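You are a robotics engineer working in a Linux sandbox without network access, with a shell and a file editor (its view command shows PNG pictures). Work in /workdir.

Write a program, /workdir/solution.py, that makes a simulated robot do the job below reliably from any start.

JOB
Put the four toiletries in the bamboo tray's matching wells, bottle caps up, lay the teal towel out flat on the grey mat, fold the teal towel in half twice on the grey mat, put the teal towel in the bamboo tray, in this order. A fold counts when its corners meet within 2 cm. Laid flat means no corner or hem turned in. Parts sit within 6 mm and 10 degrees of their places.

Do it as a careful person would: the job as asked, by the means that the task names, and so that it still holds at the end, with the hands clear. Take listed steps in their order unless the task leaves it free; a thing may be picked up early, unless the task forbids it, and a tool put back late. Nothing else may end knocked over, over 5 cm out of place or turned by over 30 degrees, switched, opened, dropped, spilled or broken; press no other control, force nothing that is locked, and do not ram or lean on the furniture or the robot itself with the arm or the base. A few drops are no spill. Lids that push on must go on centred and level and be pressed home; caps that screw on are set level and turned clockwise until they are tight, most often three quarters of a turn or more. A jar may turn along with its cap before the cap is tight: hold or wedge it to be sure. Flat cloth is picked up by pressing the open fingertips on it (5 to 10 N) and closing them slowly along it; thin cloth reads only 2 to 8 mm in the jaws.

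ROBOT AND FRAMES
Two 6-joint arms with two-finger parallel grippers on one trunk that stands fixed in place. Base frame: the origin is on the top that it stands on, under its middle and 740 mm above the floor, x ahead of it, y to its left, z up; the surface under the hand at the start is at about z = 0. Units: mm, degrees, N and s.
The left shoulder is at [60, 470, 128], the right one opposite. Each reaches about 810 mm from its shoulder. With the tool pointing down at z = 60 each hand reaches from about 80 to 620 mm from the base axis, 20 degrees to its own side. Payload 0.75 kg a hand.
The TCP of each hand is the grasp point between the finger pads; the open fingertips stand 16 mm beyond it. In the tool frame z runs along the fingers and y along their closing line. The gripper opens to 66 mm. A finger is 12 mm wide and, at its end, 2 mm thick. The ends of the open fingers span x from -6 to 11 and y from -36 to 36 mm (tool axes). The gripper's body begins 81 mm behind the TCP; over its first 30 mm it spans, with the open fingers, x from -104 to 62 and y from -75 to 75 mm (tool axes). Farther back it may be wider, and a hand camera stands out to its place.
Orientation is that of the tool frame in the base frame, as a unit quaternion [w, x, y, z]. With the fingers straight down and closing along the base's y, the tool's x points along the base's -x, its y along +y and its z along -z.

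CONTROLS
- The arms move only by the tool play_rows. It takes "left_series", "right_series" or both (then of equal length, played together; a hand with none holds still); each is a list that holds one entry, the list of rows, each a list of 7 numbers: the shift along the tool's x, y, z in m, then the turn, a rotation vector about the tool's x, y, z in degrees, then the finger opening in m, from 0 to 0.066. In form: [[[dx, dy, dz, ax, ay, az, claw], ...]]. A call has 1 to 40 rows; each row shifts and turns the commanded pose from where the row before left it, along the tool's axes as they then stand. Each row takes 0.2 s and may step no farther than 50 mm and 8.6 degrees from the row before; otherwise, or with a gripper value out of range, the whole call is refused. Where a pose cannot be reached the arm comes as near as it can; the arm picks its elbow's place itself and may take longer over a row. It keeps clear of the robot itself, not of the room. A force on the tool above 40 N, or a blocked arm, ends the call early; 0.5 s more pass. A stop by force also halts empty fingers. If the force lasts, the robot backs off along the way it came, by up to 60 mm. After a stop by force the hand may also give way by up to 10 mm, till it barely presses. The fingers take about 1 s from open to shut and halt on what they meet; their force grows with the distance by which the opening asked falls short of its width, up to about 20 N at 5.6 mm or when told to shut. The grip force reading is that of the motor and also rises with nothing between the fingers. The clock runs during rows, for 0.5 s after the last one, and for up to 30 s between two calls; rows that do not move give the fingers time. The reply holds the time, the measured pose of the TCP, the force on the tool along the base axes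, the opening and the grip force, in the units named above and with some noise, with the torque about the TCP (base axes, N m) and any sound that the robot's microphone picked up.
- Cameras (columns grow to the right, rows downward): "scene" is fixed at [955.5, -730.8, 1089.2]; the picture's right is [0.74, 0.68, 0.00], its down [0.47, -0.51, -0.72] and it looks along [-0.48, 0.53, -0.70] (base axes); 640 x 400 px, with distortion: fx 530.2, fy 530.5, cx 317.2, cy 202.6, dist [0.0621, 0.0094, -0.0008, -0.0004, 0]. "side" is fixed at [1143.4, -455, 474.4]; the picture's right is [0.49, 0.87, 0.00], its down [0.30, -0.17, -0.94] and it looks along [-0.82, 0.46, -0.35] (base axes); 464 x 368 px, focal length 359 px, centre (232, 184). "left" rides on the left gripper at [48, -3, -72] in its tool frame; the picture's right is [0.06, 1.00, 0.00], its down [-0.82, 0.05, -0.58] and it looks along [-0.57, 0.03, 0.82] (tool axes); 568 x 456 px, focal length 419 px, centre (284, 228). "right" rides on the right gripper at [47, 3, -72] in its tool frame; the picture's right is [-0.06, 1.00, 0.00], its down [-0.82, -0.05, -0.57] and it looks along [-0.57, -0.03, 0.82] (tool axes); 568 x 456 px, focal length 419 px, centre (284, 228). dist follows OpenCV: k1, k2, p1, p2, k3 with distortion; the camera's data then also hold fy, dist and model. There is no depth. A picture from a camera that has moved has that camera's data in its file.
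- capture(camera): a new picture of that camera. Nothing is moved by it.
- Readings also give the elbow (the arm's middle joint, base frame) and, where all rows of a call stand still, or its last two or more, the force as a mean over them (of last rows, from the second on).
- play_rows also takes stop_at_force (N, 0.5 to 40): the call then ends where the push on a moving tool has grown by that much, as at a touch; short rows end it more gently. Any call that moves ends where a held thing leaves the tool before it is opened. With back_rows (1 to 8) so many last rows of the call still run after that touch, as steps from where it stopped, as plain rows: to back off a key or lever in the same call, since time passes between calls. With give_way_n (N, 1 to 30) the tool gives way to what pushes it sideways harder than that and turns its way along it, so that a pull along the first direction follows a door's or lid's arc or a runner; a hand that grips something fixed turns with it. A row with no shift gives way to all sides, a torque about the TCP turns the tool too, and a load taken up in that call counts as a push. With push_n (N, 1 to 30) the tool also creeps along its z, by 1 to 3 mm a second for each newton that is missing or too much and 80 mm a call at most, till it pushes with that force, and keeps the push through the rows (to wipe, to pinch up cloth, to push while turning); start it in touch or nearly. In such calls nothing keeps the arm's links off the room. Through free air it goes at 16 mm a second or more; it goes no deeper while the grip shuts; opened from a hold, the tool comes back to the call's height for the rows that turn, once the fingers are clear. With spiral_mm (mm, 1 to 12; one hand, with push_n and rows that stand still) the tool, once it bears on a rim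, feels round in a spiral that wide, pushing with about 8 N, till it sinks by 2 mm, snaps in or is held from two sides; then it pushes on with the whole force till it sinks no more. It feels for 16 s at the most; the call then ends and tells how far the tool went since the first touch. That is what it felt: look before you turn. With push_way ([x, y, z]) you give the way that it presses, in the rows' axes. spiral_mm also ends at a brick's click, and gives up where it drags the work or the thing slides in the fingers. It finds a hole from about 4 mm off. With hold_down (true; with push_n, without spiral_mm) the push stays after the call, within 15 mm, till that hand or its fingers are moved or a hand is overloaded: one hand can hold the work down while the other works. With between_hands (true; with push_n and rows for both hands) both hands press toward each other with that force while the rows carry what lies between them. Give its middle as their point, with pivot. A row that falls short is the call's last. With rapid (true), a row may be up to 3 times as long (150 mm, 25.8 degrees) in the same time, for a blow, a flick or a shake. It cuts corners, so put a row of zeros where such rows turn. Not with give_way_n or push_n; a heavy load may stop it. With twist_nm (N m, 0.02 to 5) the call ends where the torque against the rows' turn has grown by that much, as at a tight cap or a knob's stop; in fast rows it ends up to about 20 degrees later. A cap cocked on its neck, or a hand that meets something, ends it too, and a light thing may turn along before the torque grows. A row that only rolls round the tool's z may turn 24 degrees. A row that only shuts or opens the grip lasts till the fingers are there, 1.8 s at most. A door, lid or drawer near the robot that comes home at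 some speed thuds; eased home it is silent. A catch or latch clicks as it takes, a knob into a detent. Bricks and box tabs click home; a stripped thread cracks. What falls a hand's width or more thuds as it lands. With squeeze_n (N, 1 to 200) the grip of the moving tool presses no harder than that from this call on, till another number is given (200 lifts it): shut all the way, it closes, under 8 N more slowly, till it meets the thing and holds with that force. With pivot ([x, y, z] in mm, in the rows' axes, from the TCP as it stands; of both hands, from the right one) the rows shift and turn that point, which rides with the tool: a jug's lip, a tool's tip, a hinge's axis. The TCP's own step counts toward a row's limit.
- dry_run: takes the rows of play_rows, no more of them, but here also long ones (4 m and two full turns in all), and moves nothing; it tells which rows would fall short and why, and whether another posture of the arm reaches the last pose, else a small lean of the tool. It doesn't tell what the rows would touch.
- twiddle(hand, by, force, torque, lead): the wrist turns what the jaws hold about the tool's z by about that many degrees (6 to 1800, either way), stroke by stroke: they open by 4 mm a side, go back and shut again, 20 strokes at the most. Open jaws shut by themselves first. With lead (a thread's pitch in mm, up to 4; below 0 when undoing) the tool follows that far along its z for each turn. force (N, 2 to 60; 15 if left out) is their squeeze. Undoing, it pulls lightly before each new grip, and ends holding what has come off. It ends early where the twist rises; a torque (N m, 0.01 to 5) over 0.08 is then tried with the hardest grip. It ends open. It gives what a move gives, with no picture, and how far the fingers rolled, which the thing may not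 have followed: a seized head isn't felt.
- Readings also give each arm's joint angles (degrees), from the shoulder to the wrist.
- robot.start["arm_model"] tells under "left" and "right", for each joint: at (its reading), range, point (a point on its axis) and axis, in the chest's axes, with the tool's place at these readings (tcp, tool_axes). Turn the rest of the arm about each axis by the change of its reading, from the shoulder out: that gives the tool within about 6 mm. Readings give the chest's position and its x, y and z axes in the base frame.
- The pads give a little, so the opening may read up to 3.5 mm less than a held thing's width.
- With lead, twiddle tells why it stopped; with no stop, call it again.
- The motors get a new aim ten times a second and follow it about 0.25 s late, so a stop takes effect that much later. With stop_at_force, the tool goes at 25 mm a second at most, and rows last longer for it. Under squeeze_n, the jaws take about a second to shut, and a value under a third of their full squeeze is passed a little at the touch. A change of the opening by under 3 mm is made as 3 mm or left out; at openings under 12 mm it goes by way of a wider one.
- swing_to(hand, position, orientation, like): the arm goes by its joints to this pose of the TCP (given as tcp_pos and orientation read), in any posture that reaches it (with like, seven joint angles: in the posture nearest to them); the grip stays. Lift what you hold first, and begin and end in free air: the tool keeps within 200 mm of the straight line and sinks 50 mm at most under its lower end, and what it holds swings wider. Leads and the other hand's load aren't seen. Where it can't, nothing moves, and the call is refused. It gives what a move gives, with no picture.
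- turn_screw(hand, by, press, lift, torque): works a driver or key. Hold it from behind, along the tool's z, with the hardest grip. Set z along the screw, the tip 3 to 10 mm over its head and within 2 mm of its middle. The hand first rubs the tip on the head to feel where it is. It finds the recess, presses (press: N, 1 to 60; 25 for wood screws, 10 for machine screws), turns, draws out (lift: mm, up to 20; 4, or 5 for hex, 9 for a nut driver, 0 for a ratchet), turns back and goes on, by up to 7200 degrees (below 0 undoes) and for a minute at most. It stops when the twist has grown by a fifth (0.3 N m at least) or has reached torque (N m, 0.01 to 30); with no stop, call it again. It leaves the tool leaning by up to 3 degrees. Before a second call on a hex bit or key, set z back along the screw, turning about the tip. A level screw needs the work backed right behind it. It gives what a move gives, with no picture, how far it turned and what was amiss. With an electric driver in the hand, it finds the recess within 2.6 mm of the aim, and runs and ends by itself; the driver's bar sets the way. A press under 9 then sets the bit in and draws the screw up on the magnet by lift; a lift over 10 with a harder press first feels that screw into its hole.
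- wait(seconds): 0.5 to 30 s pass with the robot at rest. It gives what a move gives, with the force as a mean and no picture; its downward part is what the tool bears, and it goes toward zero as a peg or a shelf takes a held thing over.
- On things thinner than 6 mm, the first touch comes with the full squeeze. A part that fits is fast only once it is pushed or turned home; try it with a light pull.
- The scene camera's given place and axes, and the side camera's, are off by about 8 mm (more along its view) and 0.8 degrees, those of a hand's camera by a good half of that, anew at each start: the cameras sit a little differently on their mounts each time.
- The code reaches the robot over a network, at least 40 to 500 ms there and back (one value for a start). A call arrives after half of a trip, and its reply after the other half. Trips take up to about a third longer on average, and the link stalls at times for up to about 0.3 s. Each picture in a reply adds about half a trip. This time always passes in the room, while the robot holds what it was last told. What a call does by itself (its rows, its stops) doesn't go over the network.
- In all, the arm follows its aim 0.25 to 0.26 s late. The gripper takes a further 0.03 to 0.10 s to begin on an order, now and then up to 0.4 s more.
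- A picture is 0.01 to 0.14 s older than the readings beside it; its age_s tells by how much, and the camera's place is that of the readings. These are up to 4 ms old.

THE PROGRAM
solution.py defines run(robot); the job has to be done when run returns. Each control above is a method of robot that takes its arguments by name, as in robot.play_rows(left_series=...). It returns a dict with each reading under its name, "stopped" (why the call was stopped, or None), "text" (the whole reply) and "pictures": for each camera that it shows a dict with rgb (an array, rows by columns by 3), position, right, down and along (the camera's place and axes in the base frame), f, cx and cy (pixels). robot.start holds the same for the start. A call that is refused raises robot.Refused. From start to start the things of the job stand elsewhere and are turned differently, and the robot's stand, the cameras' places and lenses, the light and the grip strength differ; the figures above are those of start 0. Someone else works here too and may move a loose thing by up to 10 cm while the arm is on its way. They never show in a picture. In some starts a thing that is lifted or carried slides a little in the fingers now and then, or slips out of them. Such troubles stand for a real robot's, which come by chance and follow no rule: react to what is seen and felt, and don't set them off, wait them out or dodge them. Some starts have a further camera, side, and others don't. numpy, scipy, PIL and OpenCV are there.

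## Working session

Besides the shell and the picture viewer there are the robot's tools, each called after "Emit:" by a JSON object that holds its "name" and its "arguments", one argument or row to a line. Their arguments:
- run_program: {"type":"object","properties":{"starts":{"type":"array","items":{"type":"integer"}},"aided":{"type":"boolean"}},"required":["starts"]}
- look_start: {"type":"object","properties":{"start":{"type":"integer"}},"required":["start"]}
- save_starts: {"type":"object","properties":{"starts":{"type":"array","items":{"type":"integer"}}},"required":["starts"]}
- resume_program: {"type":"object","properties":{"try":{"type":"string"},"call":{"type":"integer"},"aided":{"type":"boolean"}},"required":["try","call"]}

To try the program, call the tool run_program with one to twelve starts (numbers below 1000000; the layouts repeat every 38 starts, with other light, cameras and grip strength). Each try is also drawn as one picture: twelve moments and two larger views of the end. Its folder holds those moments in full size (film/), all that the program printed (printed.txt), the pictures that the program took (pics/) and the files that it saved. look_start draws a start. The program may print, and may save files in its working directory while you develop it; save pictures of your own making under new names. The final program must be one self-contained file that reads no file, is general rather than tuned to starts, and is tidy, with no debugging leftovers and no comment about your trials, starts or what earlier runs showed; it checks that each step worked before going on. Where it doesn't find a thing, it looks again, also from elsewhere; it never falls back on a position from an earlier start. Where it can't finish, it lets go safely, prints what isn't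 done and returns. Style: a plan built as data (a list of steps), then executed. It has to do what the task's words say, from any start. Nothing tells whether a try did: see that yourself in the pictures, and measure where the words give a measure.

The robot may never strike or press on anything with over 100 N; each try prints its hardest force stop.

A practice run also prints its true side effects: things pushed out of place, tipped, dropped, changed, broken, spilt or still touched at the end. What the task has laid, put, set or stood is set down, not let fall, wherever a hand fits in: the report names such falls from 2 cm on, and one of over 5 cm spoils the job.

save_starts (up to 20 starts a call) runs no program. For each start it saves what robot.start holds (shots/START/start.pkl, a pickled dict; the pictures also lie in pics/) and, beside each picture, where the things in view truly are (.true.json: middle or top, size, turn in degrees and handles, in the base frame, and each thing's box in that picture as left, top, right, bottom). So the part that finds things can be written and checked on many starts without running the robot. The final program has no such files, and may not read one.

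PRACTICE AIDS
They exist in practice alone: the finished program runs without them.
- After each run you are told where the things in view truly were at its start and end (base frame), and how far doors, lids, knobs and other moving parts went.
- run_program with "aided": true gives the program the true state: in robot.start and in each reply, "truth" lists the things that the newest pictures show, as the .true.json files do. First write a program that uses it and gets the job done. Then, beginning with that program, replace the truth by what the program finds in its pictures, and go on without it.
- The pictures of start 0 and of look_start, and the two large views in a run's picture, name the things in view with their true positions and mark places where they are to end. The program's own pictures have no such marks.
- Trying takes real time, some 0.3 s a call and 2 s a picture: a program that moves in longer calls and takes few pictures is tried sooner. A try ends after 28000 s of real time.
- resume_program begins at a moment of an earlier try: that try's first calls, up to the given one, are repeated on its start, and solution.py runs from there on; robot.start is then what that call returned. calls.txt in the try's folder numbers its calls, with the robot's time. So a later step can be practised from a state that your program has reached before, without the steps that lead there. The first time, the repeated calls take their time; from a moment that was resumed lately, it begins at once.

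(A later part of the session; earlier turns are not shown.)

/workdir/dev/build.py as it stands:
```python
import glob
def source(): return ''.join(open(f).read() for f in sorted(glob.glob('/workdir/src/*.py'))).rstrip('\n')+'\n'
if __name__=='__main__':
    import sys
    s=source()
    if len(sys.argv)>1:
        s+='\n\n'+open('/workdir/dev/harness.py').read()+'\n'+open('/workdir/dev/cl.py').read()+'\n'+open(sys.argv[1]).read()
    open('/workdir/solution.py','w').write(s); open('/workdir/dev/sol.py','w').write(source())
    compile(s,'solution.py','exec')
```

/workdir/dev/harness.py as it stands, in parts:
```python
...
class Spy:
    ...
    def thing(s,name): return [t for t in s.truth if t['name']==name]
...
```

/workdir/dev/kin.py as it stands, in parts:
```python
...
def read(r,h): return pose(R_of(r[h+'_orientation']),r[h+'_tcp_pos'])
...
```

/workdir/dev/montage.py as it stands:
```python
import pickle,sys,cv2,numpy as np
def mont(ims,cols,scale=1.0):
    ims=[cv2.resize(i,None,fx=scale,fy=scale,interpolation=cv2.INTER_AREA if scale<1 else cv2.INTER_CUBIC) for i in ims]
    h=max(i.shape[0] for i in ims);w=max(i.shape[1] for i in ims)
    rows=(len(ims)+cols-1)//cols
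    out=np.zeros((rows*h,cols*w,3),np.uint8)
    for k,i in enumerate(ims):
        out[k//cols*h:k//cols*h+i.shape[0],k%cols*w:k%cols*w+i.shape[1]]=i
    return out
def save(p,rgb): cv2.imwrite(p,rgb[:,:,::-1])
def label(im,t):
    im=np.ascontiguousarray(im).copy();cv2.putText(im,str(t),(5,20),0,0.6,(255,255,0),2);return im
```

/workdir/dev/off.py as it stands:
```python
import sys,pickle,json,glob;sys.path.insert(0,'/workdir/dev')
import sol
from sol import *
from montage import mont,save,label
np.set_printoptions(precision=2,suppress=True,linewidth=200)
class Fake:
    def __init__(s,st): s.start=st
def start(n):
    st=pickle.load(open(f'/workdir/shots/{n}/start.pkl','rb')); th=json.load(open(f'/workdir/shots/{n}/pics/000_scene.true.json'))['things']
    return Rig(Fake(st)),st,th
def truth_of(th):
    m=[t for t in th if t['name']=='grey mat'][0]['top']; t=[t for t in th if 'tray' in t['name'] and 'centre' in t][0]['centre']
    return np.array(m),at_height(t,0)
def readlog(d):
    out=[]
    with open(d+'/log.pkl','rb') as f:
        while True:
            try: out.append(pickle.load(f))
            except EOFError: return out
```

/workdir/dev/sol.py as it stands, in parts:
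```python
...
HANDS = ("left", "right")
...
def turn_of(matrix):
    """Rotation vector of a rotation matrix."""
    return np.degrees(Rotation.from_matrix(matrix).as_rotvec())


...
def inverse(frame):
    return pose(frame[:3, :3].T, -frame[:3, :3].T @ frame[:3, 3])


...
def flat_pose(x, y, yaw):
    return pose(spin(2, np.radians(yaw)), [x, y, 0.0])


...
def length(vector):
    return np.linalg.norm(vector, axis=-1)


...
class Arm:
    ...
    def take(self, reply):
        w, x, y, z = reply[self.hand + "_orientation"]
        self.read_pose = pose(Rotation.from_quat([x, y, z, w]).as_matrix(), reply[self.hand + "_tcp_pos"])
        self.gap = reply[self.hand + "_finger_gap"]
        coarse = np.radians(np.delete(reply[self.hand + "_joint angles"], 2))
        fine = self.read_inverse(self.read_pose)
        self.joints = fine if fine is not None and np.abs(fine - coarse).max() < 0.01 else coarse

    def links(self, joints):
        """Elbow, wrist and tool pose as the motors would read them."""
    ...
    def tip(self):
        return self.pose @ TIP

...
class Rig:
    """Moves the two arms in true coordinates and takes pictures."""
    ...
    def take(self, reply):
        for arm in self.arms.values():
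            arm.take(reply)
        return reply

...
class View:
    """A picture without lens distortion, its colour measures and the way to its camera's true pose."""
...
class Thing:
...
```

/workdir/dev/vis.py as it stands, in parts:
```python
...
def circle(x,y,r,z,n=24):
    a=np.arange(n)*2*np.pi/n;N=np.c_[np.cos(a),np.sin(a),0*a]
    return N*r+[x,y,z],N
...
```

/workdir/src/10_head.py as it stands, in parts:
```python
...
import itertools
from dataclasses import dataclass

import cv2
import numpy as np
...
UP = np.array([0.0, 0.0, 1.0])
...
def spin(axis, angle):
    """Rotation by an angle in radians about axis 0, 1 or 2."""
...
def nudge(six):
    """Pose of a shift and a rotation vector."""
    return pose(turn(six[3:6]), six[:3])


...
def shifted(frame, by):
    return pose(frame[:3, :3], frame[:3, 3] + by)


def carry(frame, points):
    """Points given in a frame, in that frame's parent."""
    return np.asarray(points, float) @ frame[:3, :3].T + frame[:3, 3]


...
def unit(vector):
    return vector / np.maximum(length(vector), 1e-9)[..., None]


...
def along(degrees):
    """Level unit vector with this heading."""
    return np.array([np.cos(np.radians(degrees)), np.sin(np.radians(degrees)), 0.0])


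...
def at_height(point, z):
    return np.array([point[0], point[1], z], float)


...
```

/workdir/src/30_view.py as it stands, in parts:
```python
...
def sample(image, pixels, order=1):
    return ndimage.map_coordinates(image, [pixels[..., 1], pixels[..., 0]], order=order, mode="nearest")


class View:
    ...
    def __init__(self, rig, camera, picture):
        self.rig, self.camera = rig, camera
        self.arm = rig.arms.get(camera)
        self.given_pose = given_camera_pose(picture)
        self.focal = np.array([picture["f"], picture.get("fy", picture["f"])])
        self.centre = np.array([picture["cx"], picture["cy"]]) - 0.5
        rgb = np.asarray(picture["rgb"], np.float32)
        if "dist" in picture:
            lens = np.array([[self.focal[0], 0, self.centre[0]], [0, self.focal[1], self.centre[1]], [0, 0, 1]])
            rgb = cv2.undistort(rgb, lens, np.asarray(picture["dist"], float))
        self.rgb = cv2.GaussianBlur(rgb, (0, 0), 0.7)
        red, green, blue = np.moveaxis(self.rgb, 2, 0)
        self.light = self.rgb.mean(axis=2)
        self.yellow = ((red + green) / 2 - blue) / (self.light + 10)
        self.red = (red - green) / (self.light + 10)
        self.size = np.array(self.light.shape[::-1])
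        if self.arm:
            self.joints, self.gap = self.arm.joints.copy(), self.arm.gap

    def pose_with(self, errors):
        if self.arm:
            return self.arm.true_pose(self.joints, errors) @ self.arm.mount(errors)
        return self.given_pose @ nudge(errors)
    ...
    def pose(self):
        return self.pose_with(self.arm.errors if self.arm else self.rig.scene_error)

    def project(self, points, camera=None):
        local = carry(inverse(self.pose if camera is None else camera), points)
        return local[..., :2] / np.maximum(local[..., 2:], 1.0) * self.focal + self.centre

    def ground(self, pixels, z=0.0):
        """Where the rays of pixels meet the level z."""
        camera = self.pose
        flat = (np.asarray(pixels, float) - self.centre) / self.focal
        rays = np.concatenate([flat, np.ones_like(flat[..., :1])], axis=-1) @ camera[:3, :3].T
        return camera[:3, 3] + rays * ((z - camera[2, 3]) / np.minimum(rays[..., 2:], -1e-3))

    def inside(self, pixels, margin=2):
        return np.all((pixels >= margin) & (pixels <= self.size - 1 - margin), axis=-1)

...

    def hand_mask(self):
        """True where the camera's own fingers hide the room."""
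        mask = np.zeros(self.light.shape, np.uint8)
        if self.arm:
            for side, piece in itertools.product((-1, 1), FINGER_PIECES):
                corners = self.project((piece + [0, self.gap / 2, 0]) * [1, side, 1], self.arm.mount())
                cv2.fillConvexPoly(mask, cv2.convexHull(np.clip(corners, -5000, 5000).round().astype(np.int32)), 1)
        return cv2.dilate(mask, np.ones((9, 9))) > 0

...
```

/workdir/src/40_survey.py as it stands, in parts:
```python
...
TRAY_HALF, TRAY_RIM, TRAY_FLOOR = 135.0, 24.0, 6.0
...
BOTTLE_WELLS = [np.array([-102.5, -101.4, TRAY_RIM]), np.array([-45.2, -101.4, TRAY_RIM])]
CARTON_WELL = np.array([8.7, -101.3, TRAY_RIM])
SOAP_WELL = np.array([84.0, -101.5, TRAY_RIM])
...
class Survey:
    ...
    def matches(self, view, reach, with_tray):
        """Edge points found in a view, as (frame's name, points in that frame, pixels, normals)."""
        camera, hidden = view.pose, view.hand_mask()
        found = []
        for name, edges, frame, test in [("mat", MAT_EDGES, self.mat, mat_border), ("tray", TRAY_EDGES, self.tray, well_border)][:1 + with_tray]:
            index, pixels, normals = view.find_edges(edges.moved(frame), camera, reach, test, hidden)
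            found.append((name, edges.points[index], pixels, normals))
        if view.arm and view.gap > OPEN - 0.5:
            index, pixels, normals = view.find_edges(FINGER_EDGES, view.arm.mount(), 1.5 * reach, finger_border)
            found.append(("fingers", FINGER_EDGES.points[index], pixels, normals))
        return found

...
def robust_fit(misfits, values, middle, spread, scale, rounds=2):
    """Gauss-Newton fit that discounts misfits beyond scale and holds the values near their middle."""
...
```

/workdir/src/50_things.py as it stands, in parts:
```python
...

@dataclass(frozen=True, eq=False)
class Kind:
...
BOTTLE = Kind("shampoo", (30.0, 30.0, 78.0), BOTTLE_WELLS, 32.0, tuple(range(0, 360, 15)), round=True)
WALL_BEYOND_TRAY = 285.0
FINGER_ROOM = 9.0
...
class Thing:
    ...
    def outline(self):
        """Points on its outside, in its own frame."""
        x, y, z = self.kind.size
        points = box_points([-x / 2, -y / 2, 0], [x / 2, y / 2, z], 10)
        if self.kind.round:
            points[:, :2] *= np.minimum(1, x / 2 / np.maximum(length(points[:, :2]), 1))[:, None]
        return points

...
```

View /workdir/view/a.png

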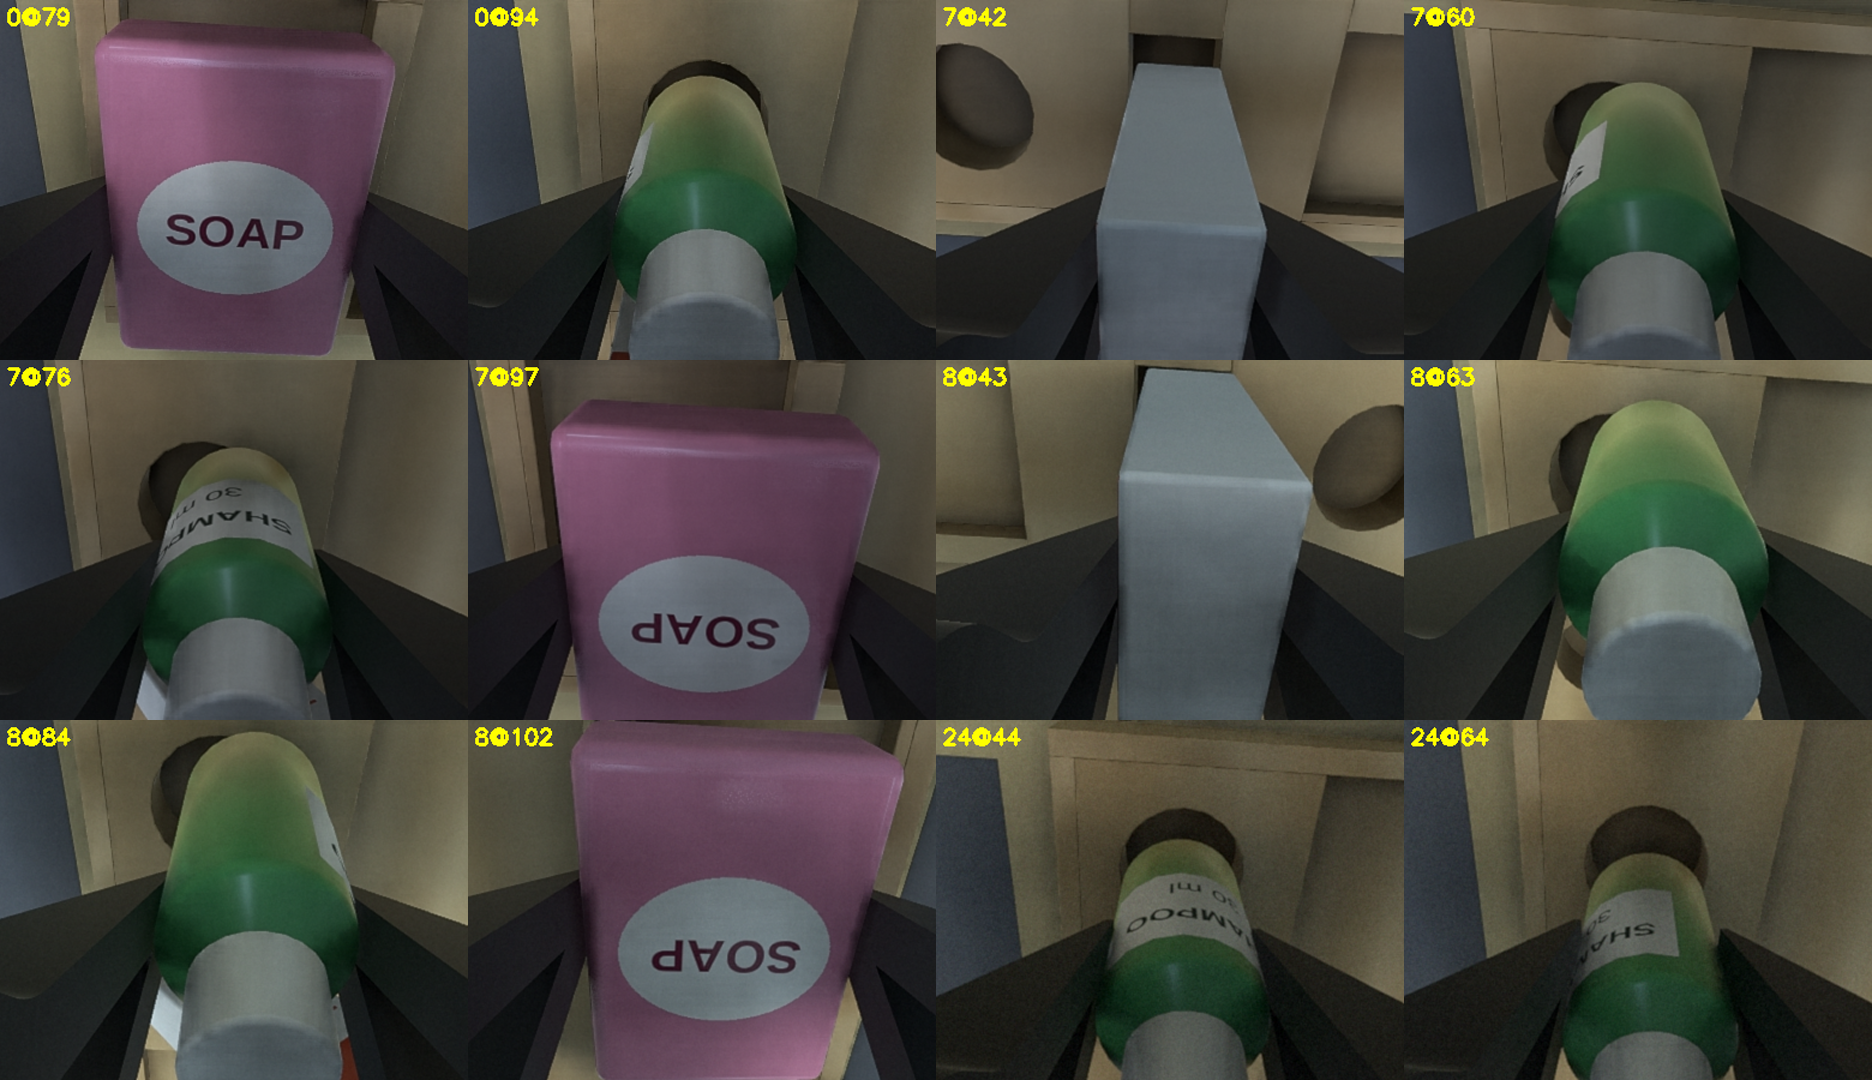

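```bash
cd /workdir && cat >> dev/off.py <<'E'
KN={'boxed soap':'SOAP','toothpaste carton':'CARTON','little shampoo bottle':'BOTTLE'}
def views_of(run,first=0,cams=('left','right','scene')):
    """(call, View, truth, reply) for each capture; every View has its own rig."""
    L=readlog(run if '/' in run else '/workdir/runs/'+run); out=[]
    for i,(n,kw,d) in enumerate(L):
        if n=='capture' and i>=first and kw['camera'] in cams:
            g=Rig(Fake(L[0][2])); g.take(d)
            if 'state' in d:
                for h in HANDS: g.arms[h].errors=d['state']['errors'][h]
                g.scene_error=d['state']['scene']
            out.append((i,View(g,kw['camera'],d['pictures'][kw['camera']]),d.get('truth'),d))
    return out
def things_of(truth):
    return [(Thing(getattr(sol,KN[t['name']]),flat_pose(*t['centre'][:2],t['yaw']+90)),t) for t in truth or [] if t['name'] in KN and 'centre' in t]
E
python3 dev/build.py && python3 - <<'E'
import sys; sys.path.insert(0,'dev')
from off import *
ims=[]
for s in (5,7,8,24,28,33):
    V=views_of(f'022_start{s}',23,('left',))
    for i,v,t,d in V[:2]: ims.append(label(d['pictures']['left']['rgb'].copy(),f'{s}@{i}'))
save('view/a.png',mont(ims,4,0.85))
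E
```

```text
Traceback (most recent call last):
  File "<stdin>", line 5, in <module>
  File "/workdir/dev/off.py", line 26, in views_of
    g=Rig(Fake(L[0][2])); g.take(d)
                          ~~~~~~^^^
  File "/workdir/dev/sol.py", line 259, in take
    arm.take(reply)
    ~~~~~~~~^^^^^^^
  File "/workdir/dev/sol.py", line 134, in take
    w, x, y, z = reply[self.hand + "_orientation"]
                 ~~~~~^^^^^^^^^^^^^^^^^^^^^^^^^^^^
KeyError: 'left_orientation'
```

View /workdir/view/a.png

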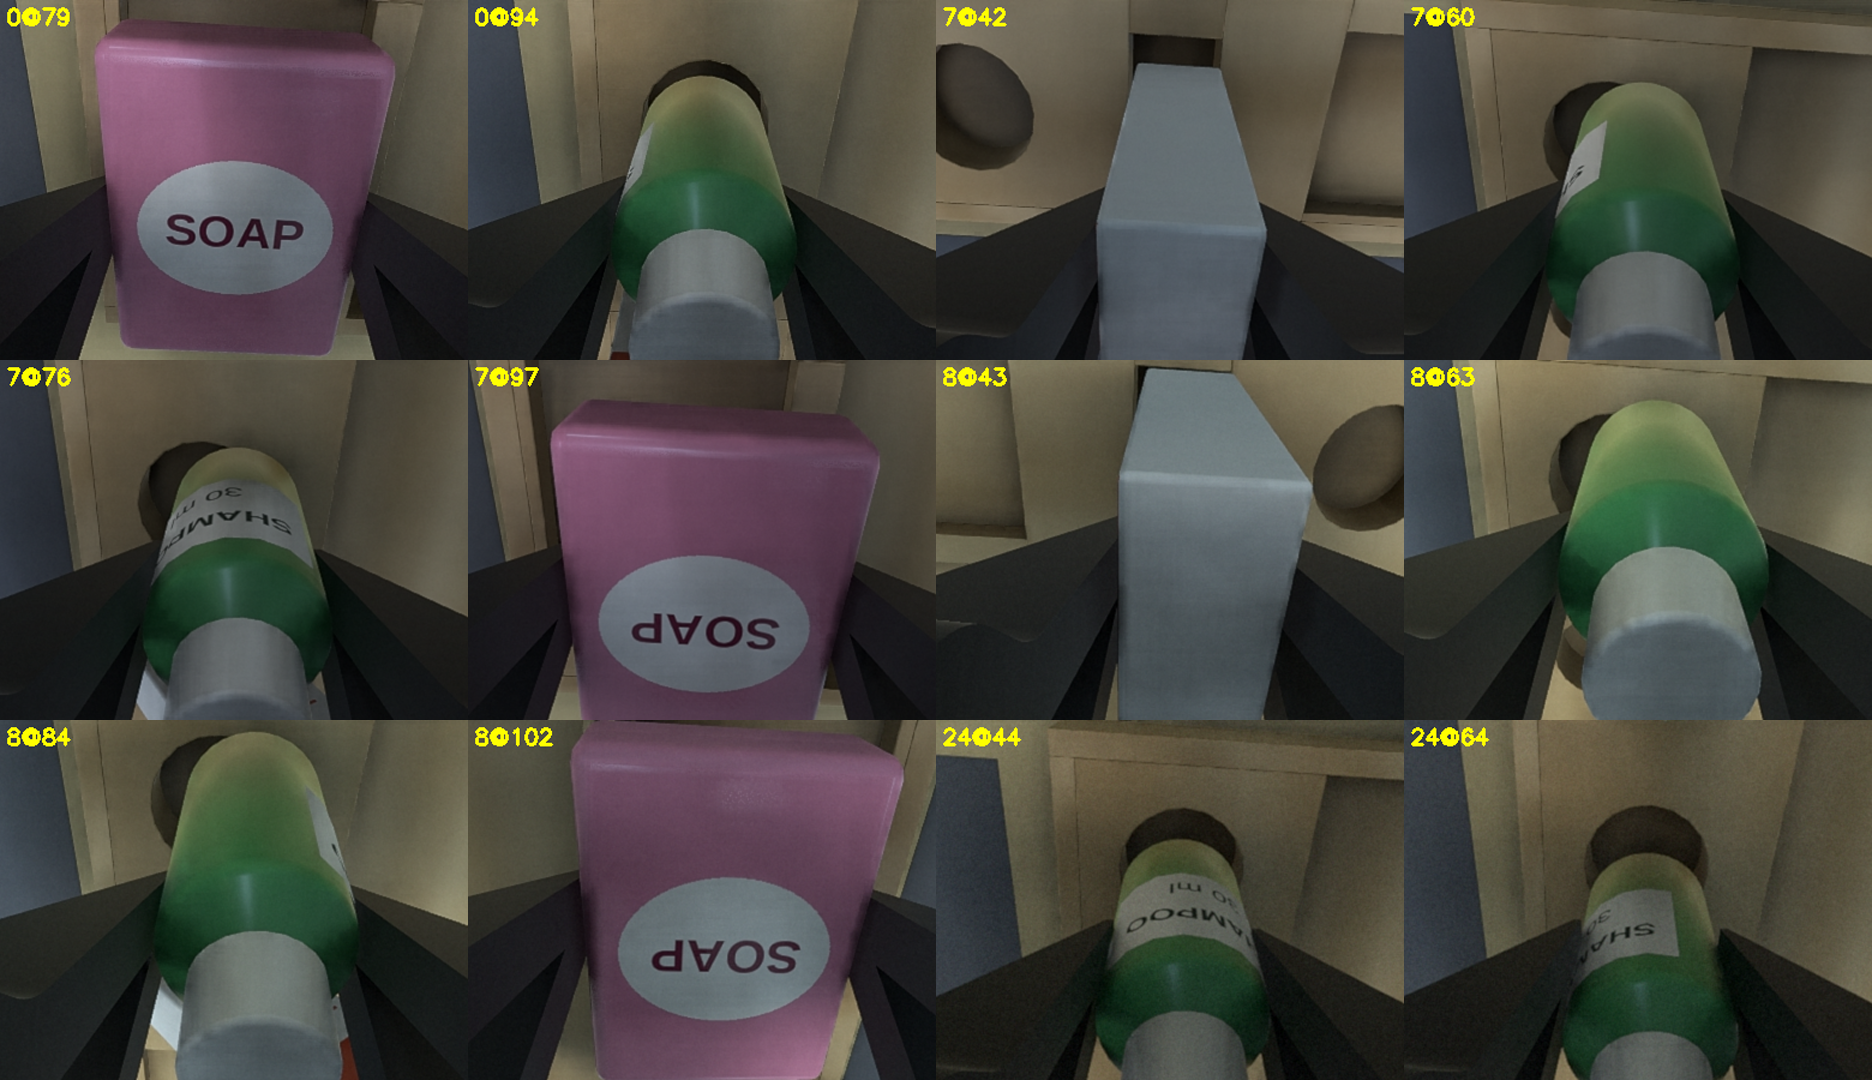

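```bash
cd /workdir && python3 - <<'E'
import re
s=open('dev/off.py').read()
s=s.replace("""    for i,(n,kw,d) in enumerate(L):
        if n=='capture' and i>=first and kw['camera'] in cams:
            g=Rig(Fake(L[0][2])); g.take(d)
""","""    for i,(n,kw,d) in enumerate(L):
        if 'left_orientation' in d: last=d
        if n=='capture' and i>=first and kw['camera'] in cams:
            g=Rig(Fake(L[0][2])); g.take(last)
""")
open('dev/off.py','w').write(s)
E
python3 - <<'E'
import sys; sys.path.insert(0,'dev')
from off import *
ims=[]
for s in (5,7,8,24,28,33):
    V=views_of(f'022_start{s}',23,('left',))
    for i,v,t,d in V[:2]: ims.append(label(d['pictures']['left']['rgb'].copy(),f'{s}@{i}'))
    if s==7: print({k:x for k,x in d['pictures']['left'].items() if k!='rgb'}, d.keys())
    e=np.array([(inverse(v.arm.read_pose)@v.given_pose@inverse(v.arm.given_mount)) for i,v,t,d in V])
    print(s,'shift',length(e[:,:3,3]).round(1)[:14],'turn',max(length(turn_of(x[:3,:3])) for x in e).round(2))
save('view/a.png',mont(ims,4,0.85))
E
```

```text
5 shift [0.3 1.2] turn 0.15
{'position': array([356. , 430.2, 330.5]), 'right': array([-0.66,  0.75,  0.04]), 'down': array([0.71, 0.61, 0.35]), 'along': array([ 0.24,  0.26, -0.94]), 'f': 418.7, 'cx': 284.0, 'cy': 228.0, 'age_s': 0.039} dict_keys(['stopped', 'taken', 'truth', 'pictures', 'state'])
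7 shift [0.7 1.1 1.1 1.6 1.1 1.3 1.4 1.3 1.1 1.2 0.3 0.3 0.9 0.5] turn 0.24
8 shift [0.3 0.9 1.3 1.1 1.5 1.4 1.3 0.4 0.4 0.5 0.3 0.3 0.2 0.4] turn 0.29
24 shift [0.4 0.8 0.6 1.  1.1 0.6 0.5 0.9 0.6 0.7 0.3 0.8 1.3 1.3] turn 0.23
28 shift [0.2 0.9 1.4 1.6 1.5 1.9 2.1 0.7 0.7 0.8 0.3 0.4 0.6 0.4] turn 0.23
33 shift [0.2 0.5 2.9 2.9 2.8 2.9 2.6 2.5 2.6 2.5 2.7 2.7 2.7 2.5] turn 0.2
```

View /workdir/view/a.png

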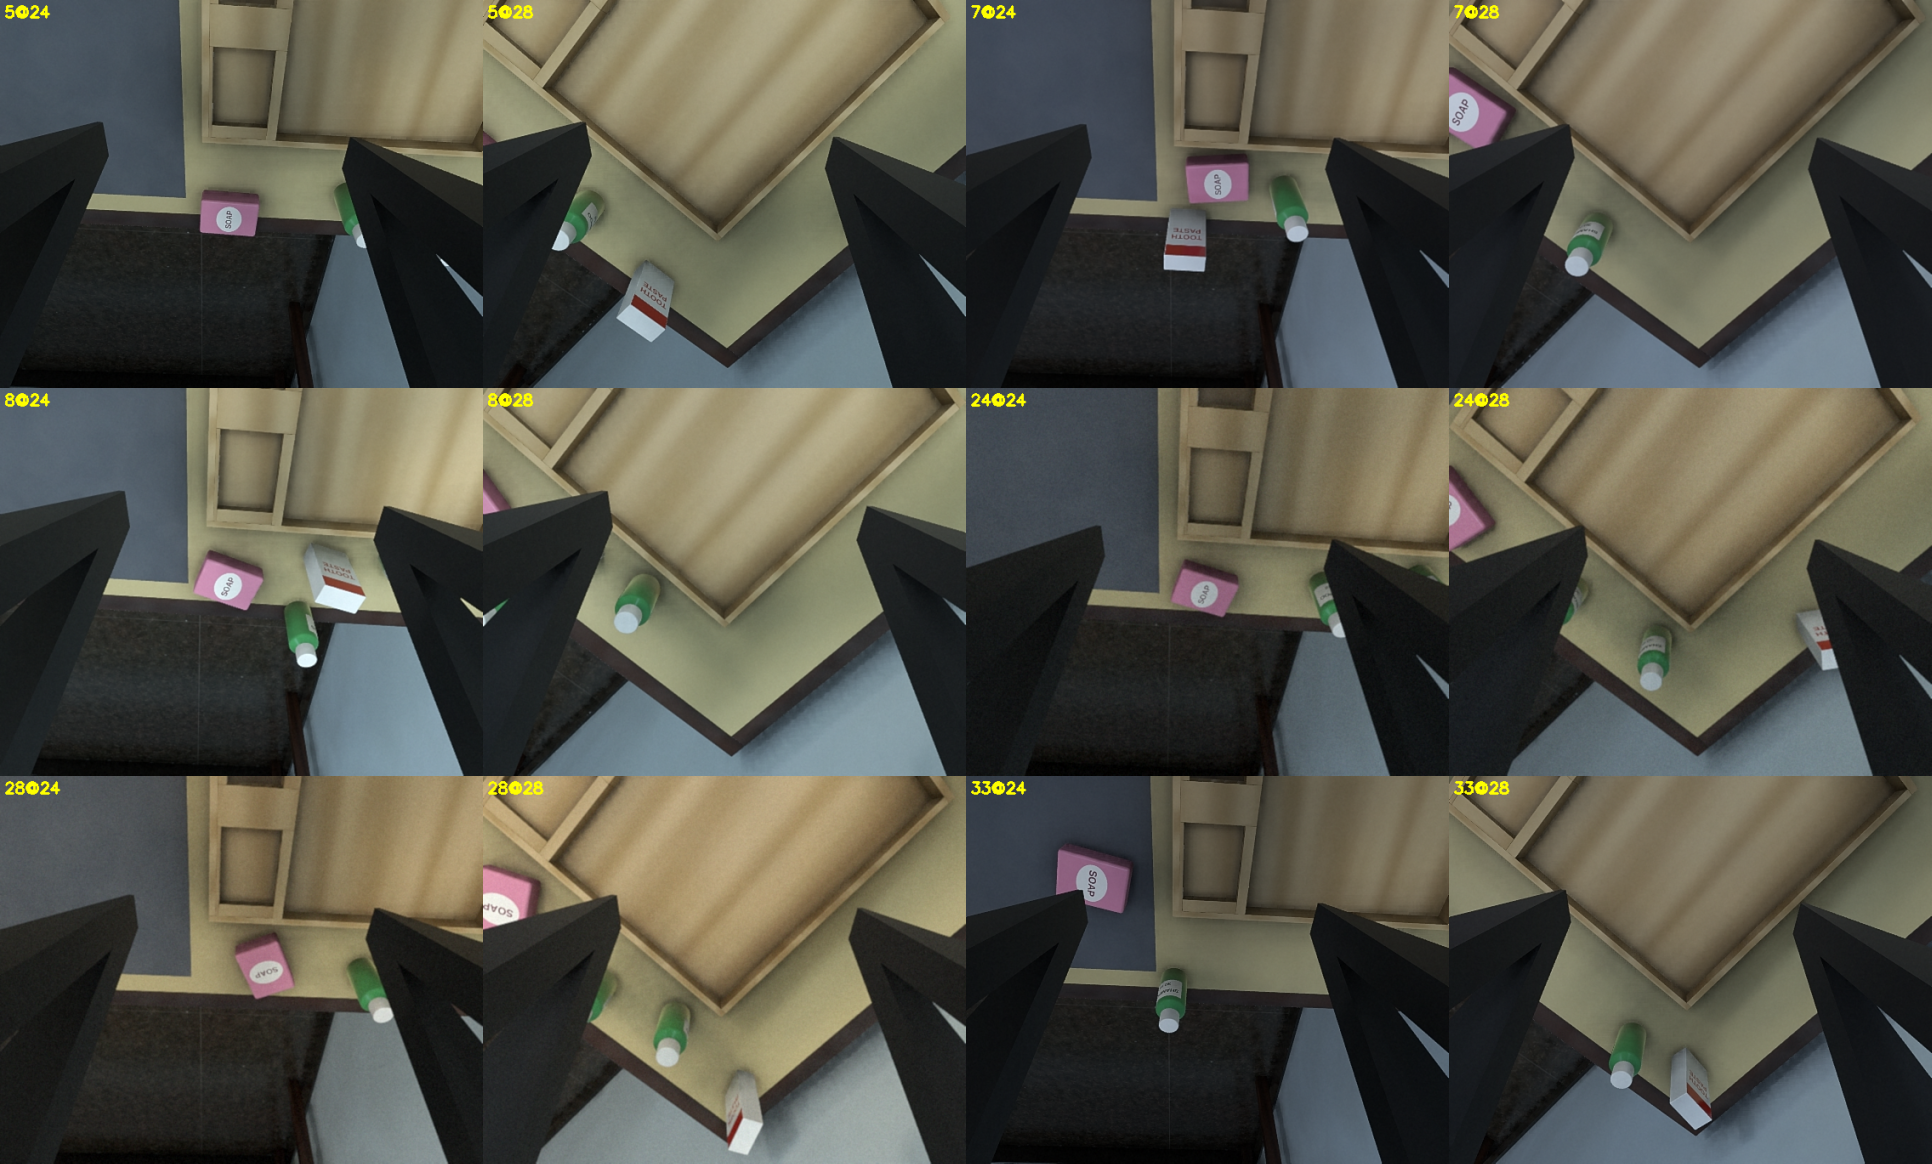

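```bash
cd /workdir && python3 - <<'E'
import sys; sys.path.insert(0,'dev')
from off import *
for s in (0,7,28,33):
    V=views_of(f'022_start{s}',0,('left',))
    A=[];b=[];F=[]
    for i,v,t,d in V:
        R=v.arm.read_pose; A.append(np.c_[R[:3,:3],np.eye(3)]); b.append(v.given_pose[:3,3]-R[:3,3])
    A=np.vstack(A); b=np.concatenate(b); x=np.linalg.lstsq(A,b,rcond=None)[0]; r=(A@x-b).reshape(-1,3)
    L=readlog(f'runs/022_start{s}'); a=V[0][1].arm
    F=np.array([a.links(np.radians(np.delete(d['left_joint angles'],2)))[2][:3,3]-d['left_tcp_pos'] for n,kw,d in L if 'left_tcp_pos' in d])
    print(s,'mount',x[:3],'base',x[3:],'res',r.std(0),np.abs(r).max(0),'given',a.given_mount[:3,3],'FK-read',F.mean(0),F.std(0),'sh',a.shoulder,L[0][2]['chest position'])
    if s==33: print(np.c_[[v[0] for v in V],r][:22])
E
```

```text
0 mount [ 47.54  -2.9  -71.55] base [-0.83 -0.78 -0.03] res [0.22 0.15 0.26] [0.48 0.37 1.03] given [ 48.54  -3.77 -71.46] FK-read [-0.04 -0.06 -0.03] [0.23 0.29 0.23] sh [ 60. 470. 128.] [-0.0, -0.1, 128.0]
7 mount [ 47.56  -2.86 -71.44] base [-0.89 -0.48  0.09] res [0.26 0.16 0.12] [0.78 0.37 0.29] given [ 48.09  -3.46 -71.56] FK-read [-0.02  0.06 -0.04] [0.26 0.25 0.29] sh [ 60. 470. 128.] [-0.0, -0.1, 128.1]
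28 mount [ 47.51  -2.82 -71.31] base [-0.1  -1.    0.19] res [0.16 0.13 0.14] [0.49 0.36 0.3 ] given [ 47.5   -3.92 -71.36] FK-read [-0.02  0.05  0.  ] [0.24 0.26 0.29] sh [ 60. 470. 128.] [0.1, 0.0, 127.9]
33 mount [ 47.45  -2.87 -71.42] base [-0.36 -1.34  0.08] res [0.15 0.15 0.16] [0.32 0.38 0.44] given [ 48.2   -3.97 -71.36] FK-read [ 0.07  0.07 -0.04] [0.22 0.27 0.3 ] sh [ 60. 470. 128.] [0.1, 0.1, 128.0]
[[ 2.   -0.04  0.06 -0.17]
 [ 5.    0.07 -0.03  0.03]
 [ 8.    0.04  0.14  0.  ]
 [11.    0.17 -0.13 -0.16]
 [14.   -0.21 -0.09 -0.2 ]
 [17.   -0.04 -0.02 -0.09]
 [20.   -0.13  0.16  0.08]
 [24.    0.03 -0.03  0.2 ]
 [28.   -0.11  0.05  0.05]
 [30.   -0.22  0.26  0.44]
 [36.    0.09  0.18  0.11]
 [38.    0.17  0.   -0.11]
 [42.    0.07 -0.04  0.2 ]
 [47.   -0.22 -0.35 -0.17]
 [49.    0.21  0.13  0.03]
 [55.    0.05  0.22 -0.23]
 [57.   -0.32  0.   -0.03]
 [63.    0.06 -0.04  0.05]
 [67.   -0.28  0.07 -0.18]
 [69.   -0.05  0.05  0.04]
 [74.    0.15 -0.08 -0.09]
 [76.   -0.1  -0.07 -0.07]]
```

```bash
cd /workdir && python3 - <<'E'
s=open('src/30_view.py').read()
s=s.replace('''        self.size = np.array(self.light.shape[::-1])
''','''        self.size = np.array(self.light.shape[::-1])
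        self.tones = np.stack([np.log(self.light + 10), 1.5 * self.yellow, 1.5 * self.red], axis=-1)
        self.paint = {"pink": (self.red > 0.18) & (self.yellow < 0.1) & (self.light > 35),
                      "red": (self.red > 0.5) & (self.yellow > 0.15) & (self.light > 25),
                      "green": (self.red < -0.17) & (self.yellow > 0.0) & (self.light > 20),
                      "white": (np.abs(self.red) < 0.18) & (self.yellow < 0.16) & (self.light > 40)}
''')
s=s.replace('''    def hand_mask(self):
        """True where the camera's own fingers hide the room."""
''','''    def cover(self, clouds, margin=4):
        """True where the hulls of these clouds of points are in the picture."""
        mask = np.zeros(self.light.shape, np.uint8)
        for cloud in clouds:
            if carry(inverse(self.pose), cloud)[:, 2].min() > 5:
                cv2.fillConvexPoly(mask, cv2.convexHull(np.clip(self.project(cloud), -5000, 5000).round().astype(np.int32)), 1)
        return cv2.dilate(mask, np.ones((2 * margin + 1, 2 * margin + 1))) > 0

    def at(self, image, pixels):
        """The image's values at the nearest pixels."""
        cells = np.clip(np.rint(pixels), 0, self.size - 1).astype(int)
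        return image[cells[..., 1], cells[..., 0]]

    @cached_property
    def fingers(self):
        """True where the camera's own fingers hide the room."""
''')
s=s.replace("view.hand_mask()","view.fingers")
open('src/30_view.py','w').write(s)
s=open('src/40_survey.py').read().replace("view.hand_mask()","view.fingers"); open('src/40_survey.py','w').write(s)
s=open('src/10_head.py').read().replace("from dataclasses import dataclass\n","from dataclasses import dataclass\nfrom functools import cached_property\n"); open('src/10_head.py','w').write(s)
s=open('src/50_things.py').read()
a=s.index('@dataclass(frozen=True, eq=False)'); b=s.index('WALL_BEYOND_TRAY')
s=s[:a]+'''def rounded_box(size, radius):
    """Points on the corners of a box with rounded edges that stands on the origin."""
    ball = np.array([along(yaw) * np.cos(tilt) + UP * np.sin(tilt) for yaw in range(0, 360, 30) for tilt in np.radians(range(-90, 91, 30))])
    corners = np.array(list(itertools.product((-1, 1), repeat=3))) * (np.array(size) / 2 - radius) + UP * size[2] / 2
    return (corners[:, None] + radius * ball).reshape(-1, 3)


def rings(*profile):
    return np.array([radius * along(yaw) + UP * z for radius, z in profile for yaw in range(0, 360, 10)])


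@dataclass(frozen=True, eq=False)
class Kind:
    """A toiletry. Its own frame lies in the middle of its foot and has the tray's axes when it stands in its well."""
    name: str
    size: tuple
    parts: list  # convex parts, each in front of the next: (points, colours)
    badge: tuple  # the colour that gives it away, and how high that is
    wells: list
    floor: float
    grip_height: float
    grip_yaws: tuple
    round: bool = False


SOAP = Kind("soap", (62.0, 46.0, 22.0), [(rounded_box((62, 46, 22), 2.5), ["pink"])], ("pink", 18.0), [SOAP_WELL], 16.0, 11.0, (0, 180))
CARTON = Kind("toothpaste", (20.0, 40.0, 75.0), [(rounded_box((20, 40, 75), 0.8), ["white", "red"])], ("red", 64.0),
              [CARTON_WELL], TRAY_FLOOR, 38.0, (0, 90, 180, 270))
BOTTLE = Kind("shampoo", (30.0, 30.0, 78.0), [(rings((10, 62), (10, 77), (9, 78)), ["white"]),
                                               (rings((14, 0), (15, 1), (15, 52), (9, 62)), ["green", "white"])], ("green", 38.0),
              BOTTLE_WELLS, TRAY_FLOOR, 32.0, tuple(range(0, 360, 15)), round=True)
KINDS = (CARTON, BOTTLE, SOAP)
'''+s[b:]
open('src/50_things.py','w').write(s)
E
cat > src/55_see_things.py <<'E'


# ---------------------------------------------------------------- toiletries in pictures

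@dataclass
class Contour:
    """A stretch of a thing's outline in one view: points in the thing's frame, the way out in the picture, the colour inside."""
    view: View
    points: np.ndarray
    normals: np.ndarray
    paint: np.ndarray
    hidden: np.ndarray

    def contrast(self, pixels, width):
        """How well edges at these pixels fit the thing, from 0 to 1, and whether they can be seen."""
        inner, outer = pixels - width * self.normals, pixels + width * self.normals
        step = length(self.view.at(self.view.tones, inner) - self.view.at(self.view.tones, outer))
        seen = self.view.inside(outer, 0) & ~self.view.at(self.hidden, pixels)
        return np.minimum(step / 0.3, 1) * self.view.at(self.paint, inner) * seen, seen

    def edges(self, frame, reach):
        """The sharpest edge across each point: the indices of the points that have one, and its pixels."""
        pixels = self.view.project(carry(frame, self.points))
        steps = np.arange(-reach - 1.5, reach + 1.51, 0.5)
        lines = pixels + self.normals * steps[:, None, None]
        tones = np.stack([sample(self.view.tones[..., k], lines) for k in range(3)], axis=-1)
        slope = length(tones[4:] - tones[:-4])
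        fitting = self.contrast(lines[3:-3], 2.5)[0] > 0.25
        peaks = slope[1:-1] * fitting * (slope[1:-1] >= np.maximum(slope[:-2], slope[2:]))
        best = np.argmax(np.minimum(peaks, 0.25) / (1 + (steps[3:-3, None] / reach) ** 2), axis=0)
        index = np.arange(len(pixels))
        before, peak, after = (slope[best + k, index] for k in range(3))
        offset = steps[best + 3] + 0.25 * (before - after) / np.minimum(before - 2 * peak + after, -1e-6)
        found = peaks[best, index] > 0.06
        return index[found], (pixels + self.normals * offset[:, None])[found]


def contours(kind, frame, view, others=(), count=60):
    """The outlines of a thing's parts in a view, leaving out what a part in front or another thing covers."""
    camera = view.pose
    if carry(inverse(camera), frame[:3, 3])[2] < 20:
        return []
    nearer = [thing for thing in others if length(thing.middle - camera[:3, 3]) < length(Thing(kind, frame).middle - camera[:3, 3])]
    hidden = view.fingers | view.cover([carry(thing.pose, thing.outline()) for thing in nearer]) if nearer else view.fingers
    result, front = [], None
    for points, colours in kind.parts:
        pixels = view.project(carry(frame, points), camera).astype(np.float32)
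        ring = cv2.convexHull(pixels, returnPoints=False)[:, 0]
        ring = np.r_[ring, ring[0]]
        sides = np.diff(pixels[ring], axis=0)
        run = np.r_[0, np.cumsum(length(sides))]
        marks = (np.arange(count) + 0.5) / count * run[-1]
        spots = np.column_stack([np.interp(marks, run, column) for column in points[ring].T])
        normals = unit(sides[np.searchsorted(run, marks) - 1, ::-1] * [1, -1])
        shown = np.array([front is None or cv2.pointPolygonTest(front, pixel.tolist(), True) < -3 for pixel in view.project(carry(frame, spots), camera)])
        result.append(Contour(view, spots[shown], normals[shown], np.any([view.paint[colour] for colour in colours], axis=0), hidden))
        front = pixels[ring]
    return result


def match(kind, frame, views, shifts, width, others=()):
    """For each shift of a thing, the share of its outline that the views bear out, less when little of it is in sight."""
    total, seen = np.zeros(len(shifts)), np.zeros(len(shifts))
    for view in views:
        for contour in contours(kind, frame, view, others):
            fit, sight = contour.contrast(view.project(carry(frame, contour.points) + shifts[:, None]), width)
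            total, seen = total + fit.sum(axis=1), seen + sight.sum(axis=1)
    return total / np.maximum(seen, 35 * len(kind.parts))


def search(kind, frames, axes, reach, views, width, others=()):
    """The best of some poses, each shifted along two axes by up to reach."""
    nearest = min(length(view.pose[:3, 3] - Thing(kind, frames[0]).middle) / view.focal[0] for view in views)
    steps = np.linspace(-reach, reach, 2 * int(reach / (1.1 * width * nearest)) + 3)
    shifts = np.stack(np.meshgrid(steps, steps), axis=-1).reshape(-1, 2) @ axes
    scores = np.array([match(kind, frame, views, shifts, width, others) for frame in frames])
    best = np.unravel_index(scores.argmax(), scores.shape)
    return shifted(frames[best[0]], shifts[best[1]])


def refine(kind, frame, axes, spread, views, others=(), reaches=(6, 3, 2)):
    """Fits a thing's pose to the edges in the views; spread tells how far it may shift and turn along the axes.

    Gives the pose and the share of its outline that is borne out.
    """
    pivot = pose(axes, Thing(kind, frame).middle)

    def placed(values):
        return pivot @ nudge(values) @ inverse(pivot) @ frame

    values = np.zeros(6)
    for reach in reaches:
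        found = [(contour, *contour.edges(placed(values), reach)) for view in views for contour in contours(kind, placed(values), view, others)]

        def misfits(values):
            return np.concatenate([np.zeros(0)] + [
                np.sum((contour.view.project(carry(placed(values), contour.points[index])) - pixels) * contour.normals[index], axis=1)
                for contour, index, pixels in found])

        values = robust_fit(misfits, values, np.zeros(6), np.array(spread, float), max(0.7, reach / 4))[0]
    return placed(values), match(kind, placed(values), views, np.zeros((1, 3)), 2.0, others)[0]


def resting_poses(kind, place, fallen):
    """The ways in which a thing may stand at a place, or lie there if it has fallen over."""
    if not fallen:
        return [pose(spin(2, np.radians(yaw)), place) for yaw in range(0, 1 if kind.round else 180, 10)]
    frames = []
    for tipped in [spin(1, np.pi / 2), spin(0, np.pi / 2)][:2 - kind.round]:
        height = np.abs(tipped[2]) @ kind.size / 2
        for yaw in range(0, 360, 10):
            rotation = spin(2, np.radians(yaw)) @ tipped
            frames.append(pose(rotation, place + UP * height - rotation[:, 2] * kind.size[2] / 2))
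    return frames


def locate(kind, frames, reach, views, others=(), width=3.0):
    """A resting thing near one of some poses, and how well the views bear it out."""
    frame = search(kind, frames, np.eye(3)[:2], reach, views, width, others)
    upright = kind.round and frame[2, 2] > 0.9
    frame, score = refine(kind, frame, np.eye(3), [10, 10, 0.7, 0.3, 0.3, 0.01 if upright else 10], views, others)
    return Thing(kind, frame), score


def badges(kind, view):
    """Places on the table where a view shows the colour of a kind of thing."""
    colour, height = kind.badge
    mask = cv2.morphologyEx((view.paint[colour] & ~view.fingers).astype(np.uint8), cv2.MORPH_OPEN, np.ones((3, 3)))
    count, labels, stats, centres = cv2.connectedComponentsWithStats(cv2.morphologyEx(mask, cv2.MORPH_CLOSE, np.ones((15, 15))))
    places = [view.ground(centres[k], height) for k in range(1, count)]
    return [at_height(place, 0) for place, area in zip(places, stats[1:, cv2.CC_STAT_AREA])
            if 40 < area * (length(place - view.pose[:3, 3]) / view.focal[0]) ** 2 < 8000]
E
python3 dev/build.py; cat > dev/chk_things.py <<'E'
import sys; sys.path.insert(0,'/workdir/dev')
from off import *
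def draw(view,things,rgb=None,sc=1):
    im=np.clip(view.rgb*1.25,0,255).astype(np.uint8) if rgb is None else rgb
    im=cv2.resize(im,None,fx=sc,fy=sc,interpolation=cv2.INTER_CUBIC)
    for t in things:
        for c in contours(t.kind,t.pose,view):
            px=view.project(carry(t.pose,c.points)); f,s=c.contrast(px,2.0)
            for p,ff,ss in zip(px,f,s): cv2.circle(im,tuple(((p+0.5)*sc-0.5).round().astype(int).tolist()),1,(255,255,0) if ff>0.5 else (255,0,0) if ss else (0,0,255),-1)
    return im
E
python3 - <<'E'
import sys; sys.path.insert(0,'dev')
from chk_things import *
ims=[]
for s,calls in ((0,(35,49,55)),(28,None),(24,None)):
    V=views_of(f'022_start{s}',29,('left',))
    for k in (1,6,11,16):
        i,v,t,d=V[k]; tip=v.arm.tip[:3,3]
        th,tt=min(things_of(t),key=lambda p:length(p[0].middle-tip))
        f,sc=refine(th.kind,th.pose,np.eye(3),[10,10,3,1,1,10],[v],reaches=(14,8,4,2))
        print(s,i,th.kind.name,(f[:3,3]-th.pose[:3,3]),round(sc,2))
        ims.append(draw(v,[Thing(th.kind,f)],sc=2)[:760,300:840])
save('view/a.png',mont(ims[:8],4,0.9))
E
```

```text
0 35 toothpaste [-0.82 -1.98 -0.38] 1.0
0 55 shampoo [ 0.74 -2.12 -2.11] 0.65
0 75 soap [-1.24 -2.16 -0.82] 0.92
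0 89 shampoo [ 1.39 -2.19 -2.2 ] 0.7
28 36 shampoo [-1.99  1.   -0.82] 0.66
28 53 shampoo [-1.54  1.59 -0.78] 0.68
28 70 soap [-1.96  1.77  0.35] 0.5
28 83 toothpaste [-2.16  1.63  0.95] 1.0
24 36 shampoo [ 5.3   0.15 -1.82] 0.74
24 57 shampoo [ 5.86  0.76 -1.56] 0.68
24 77 soap [ 2.3 -0.4 -0.5] 0.97
24 94 toothpaste [ 4.15 -0.52  0.97] 1.0
```

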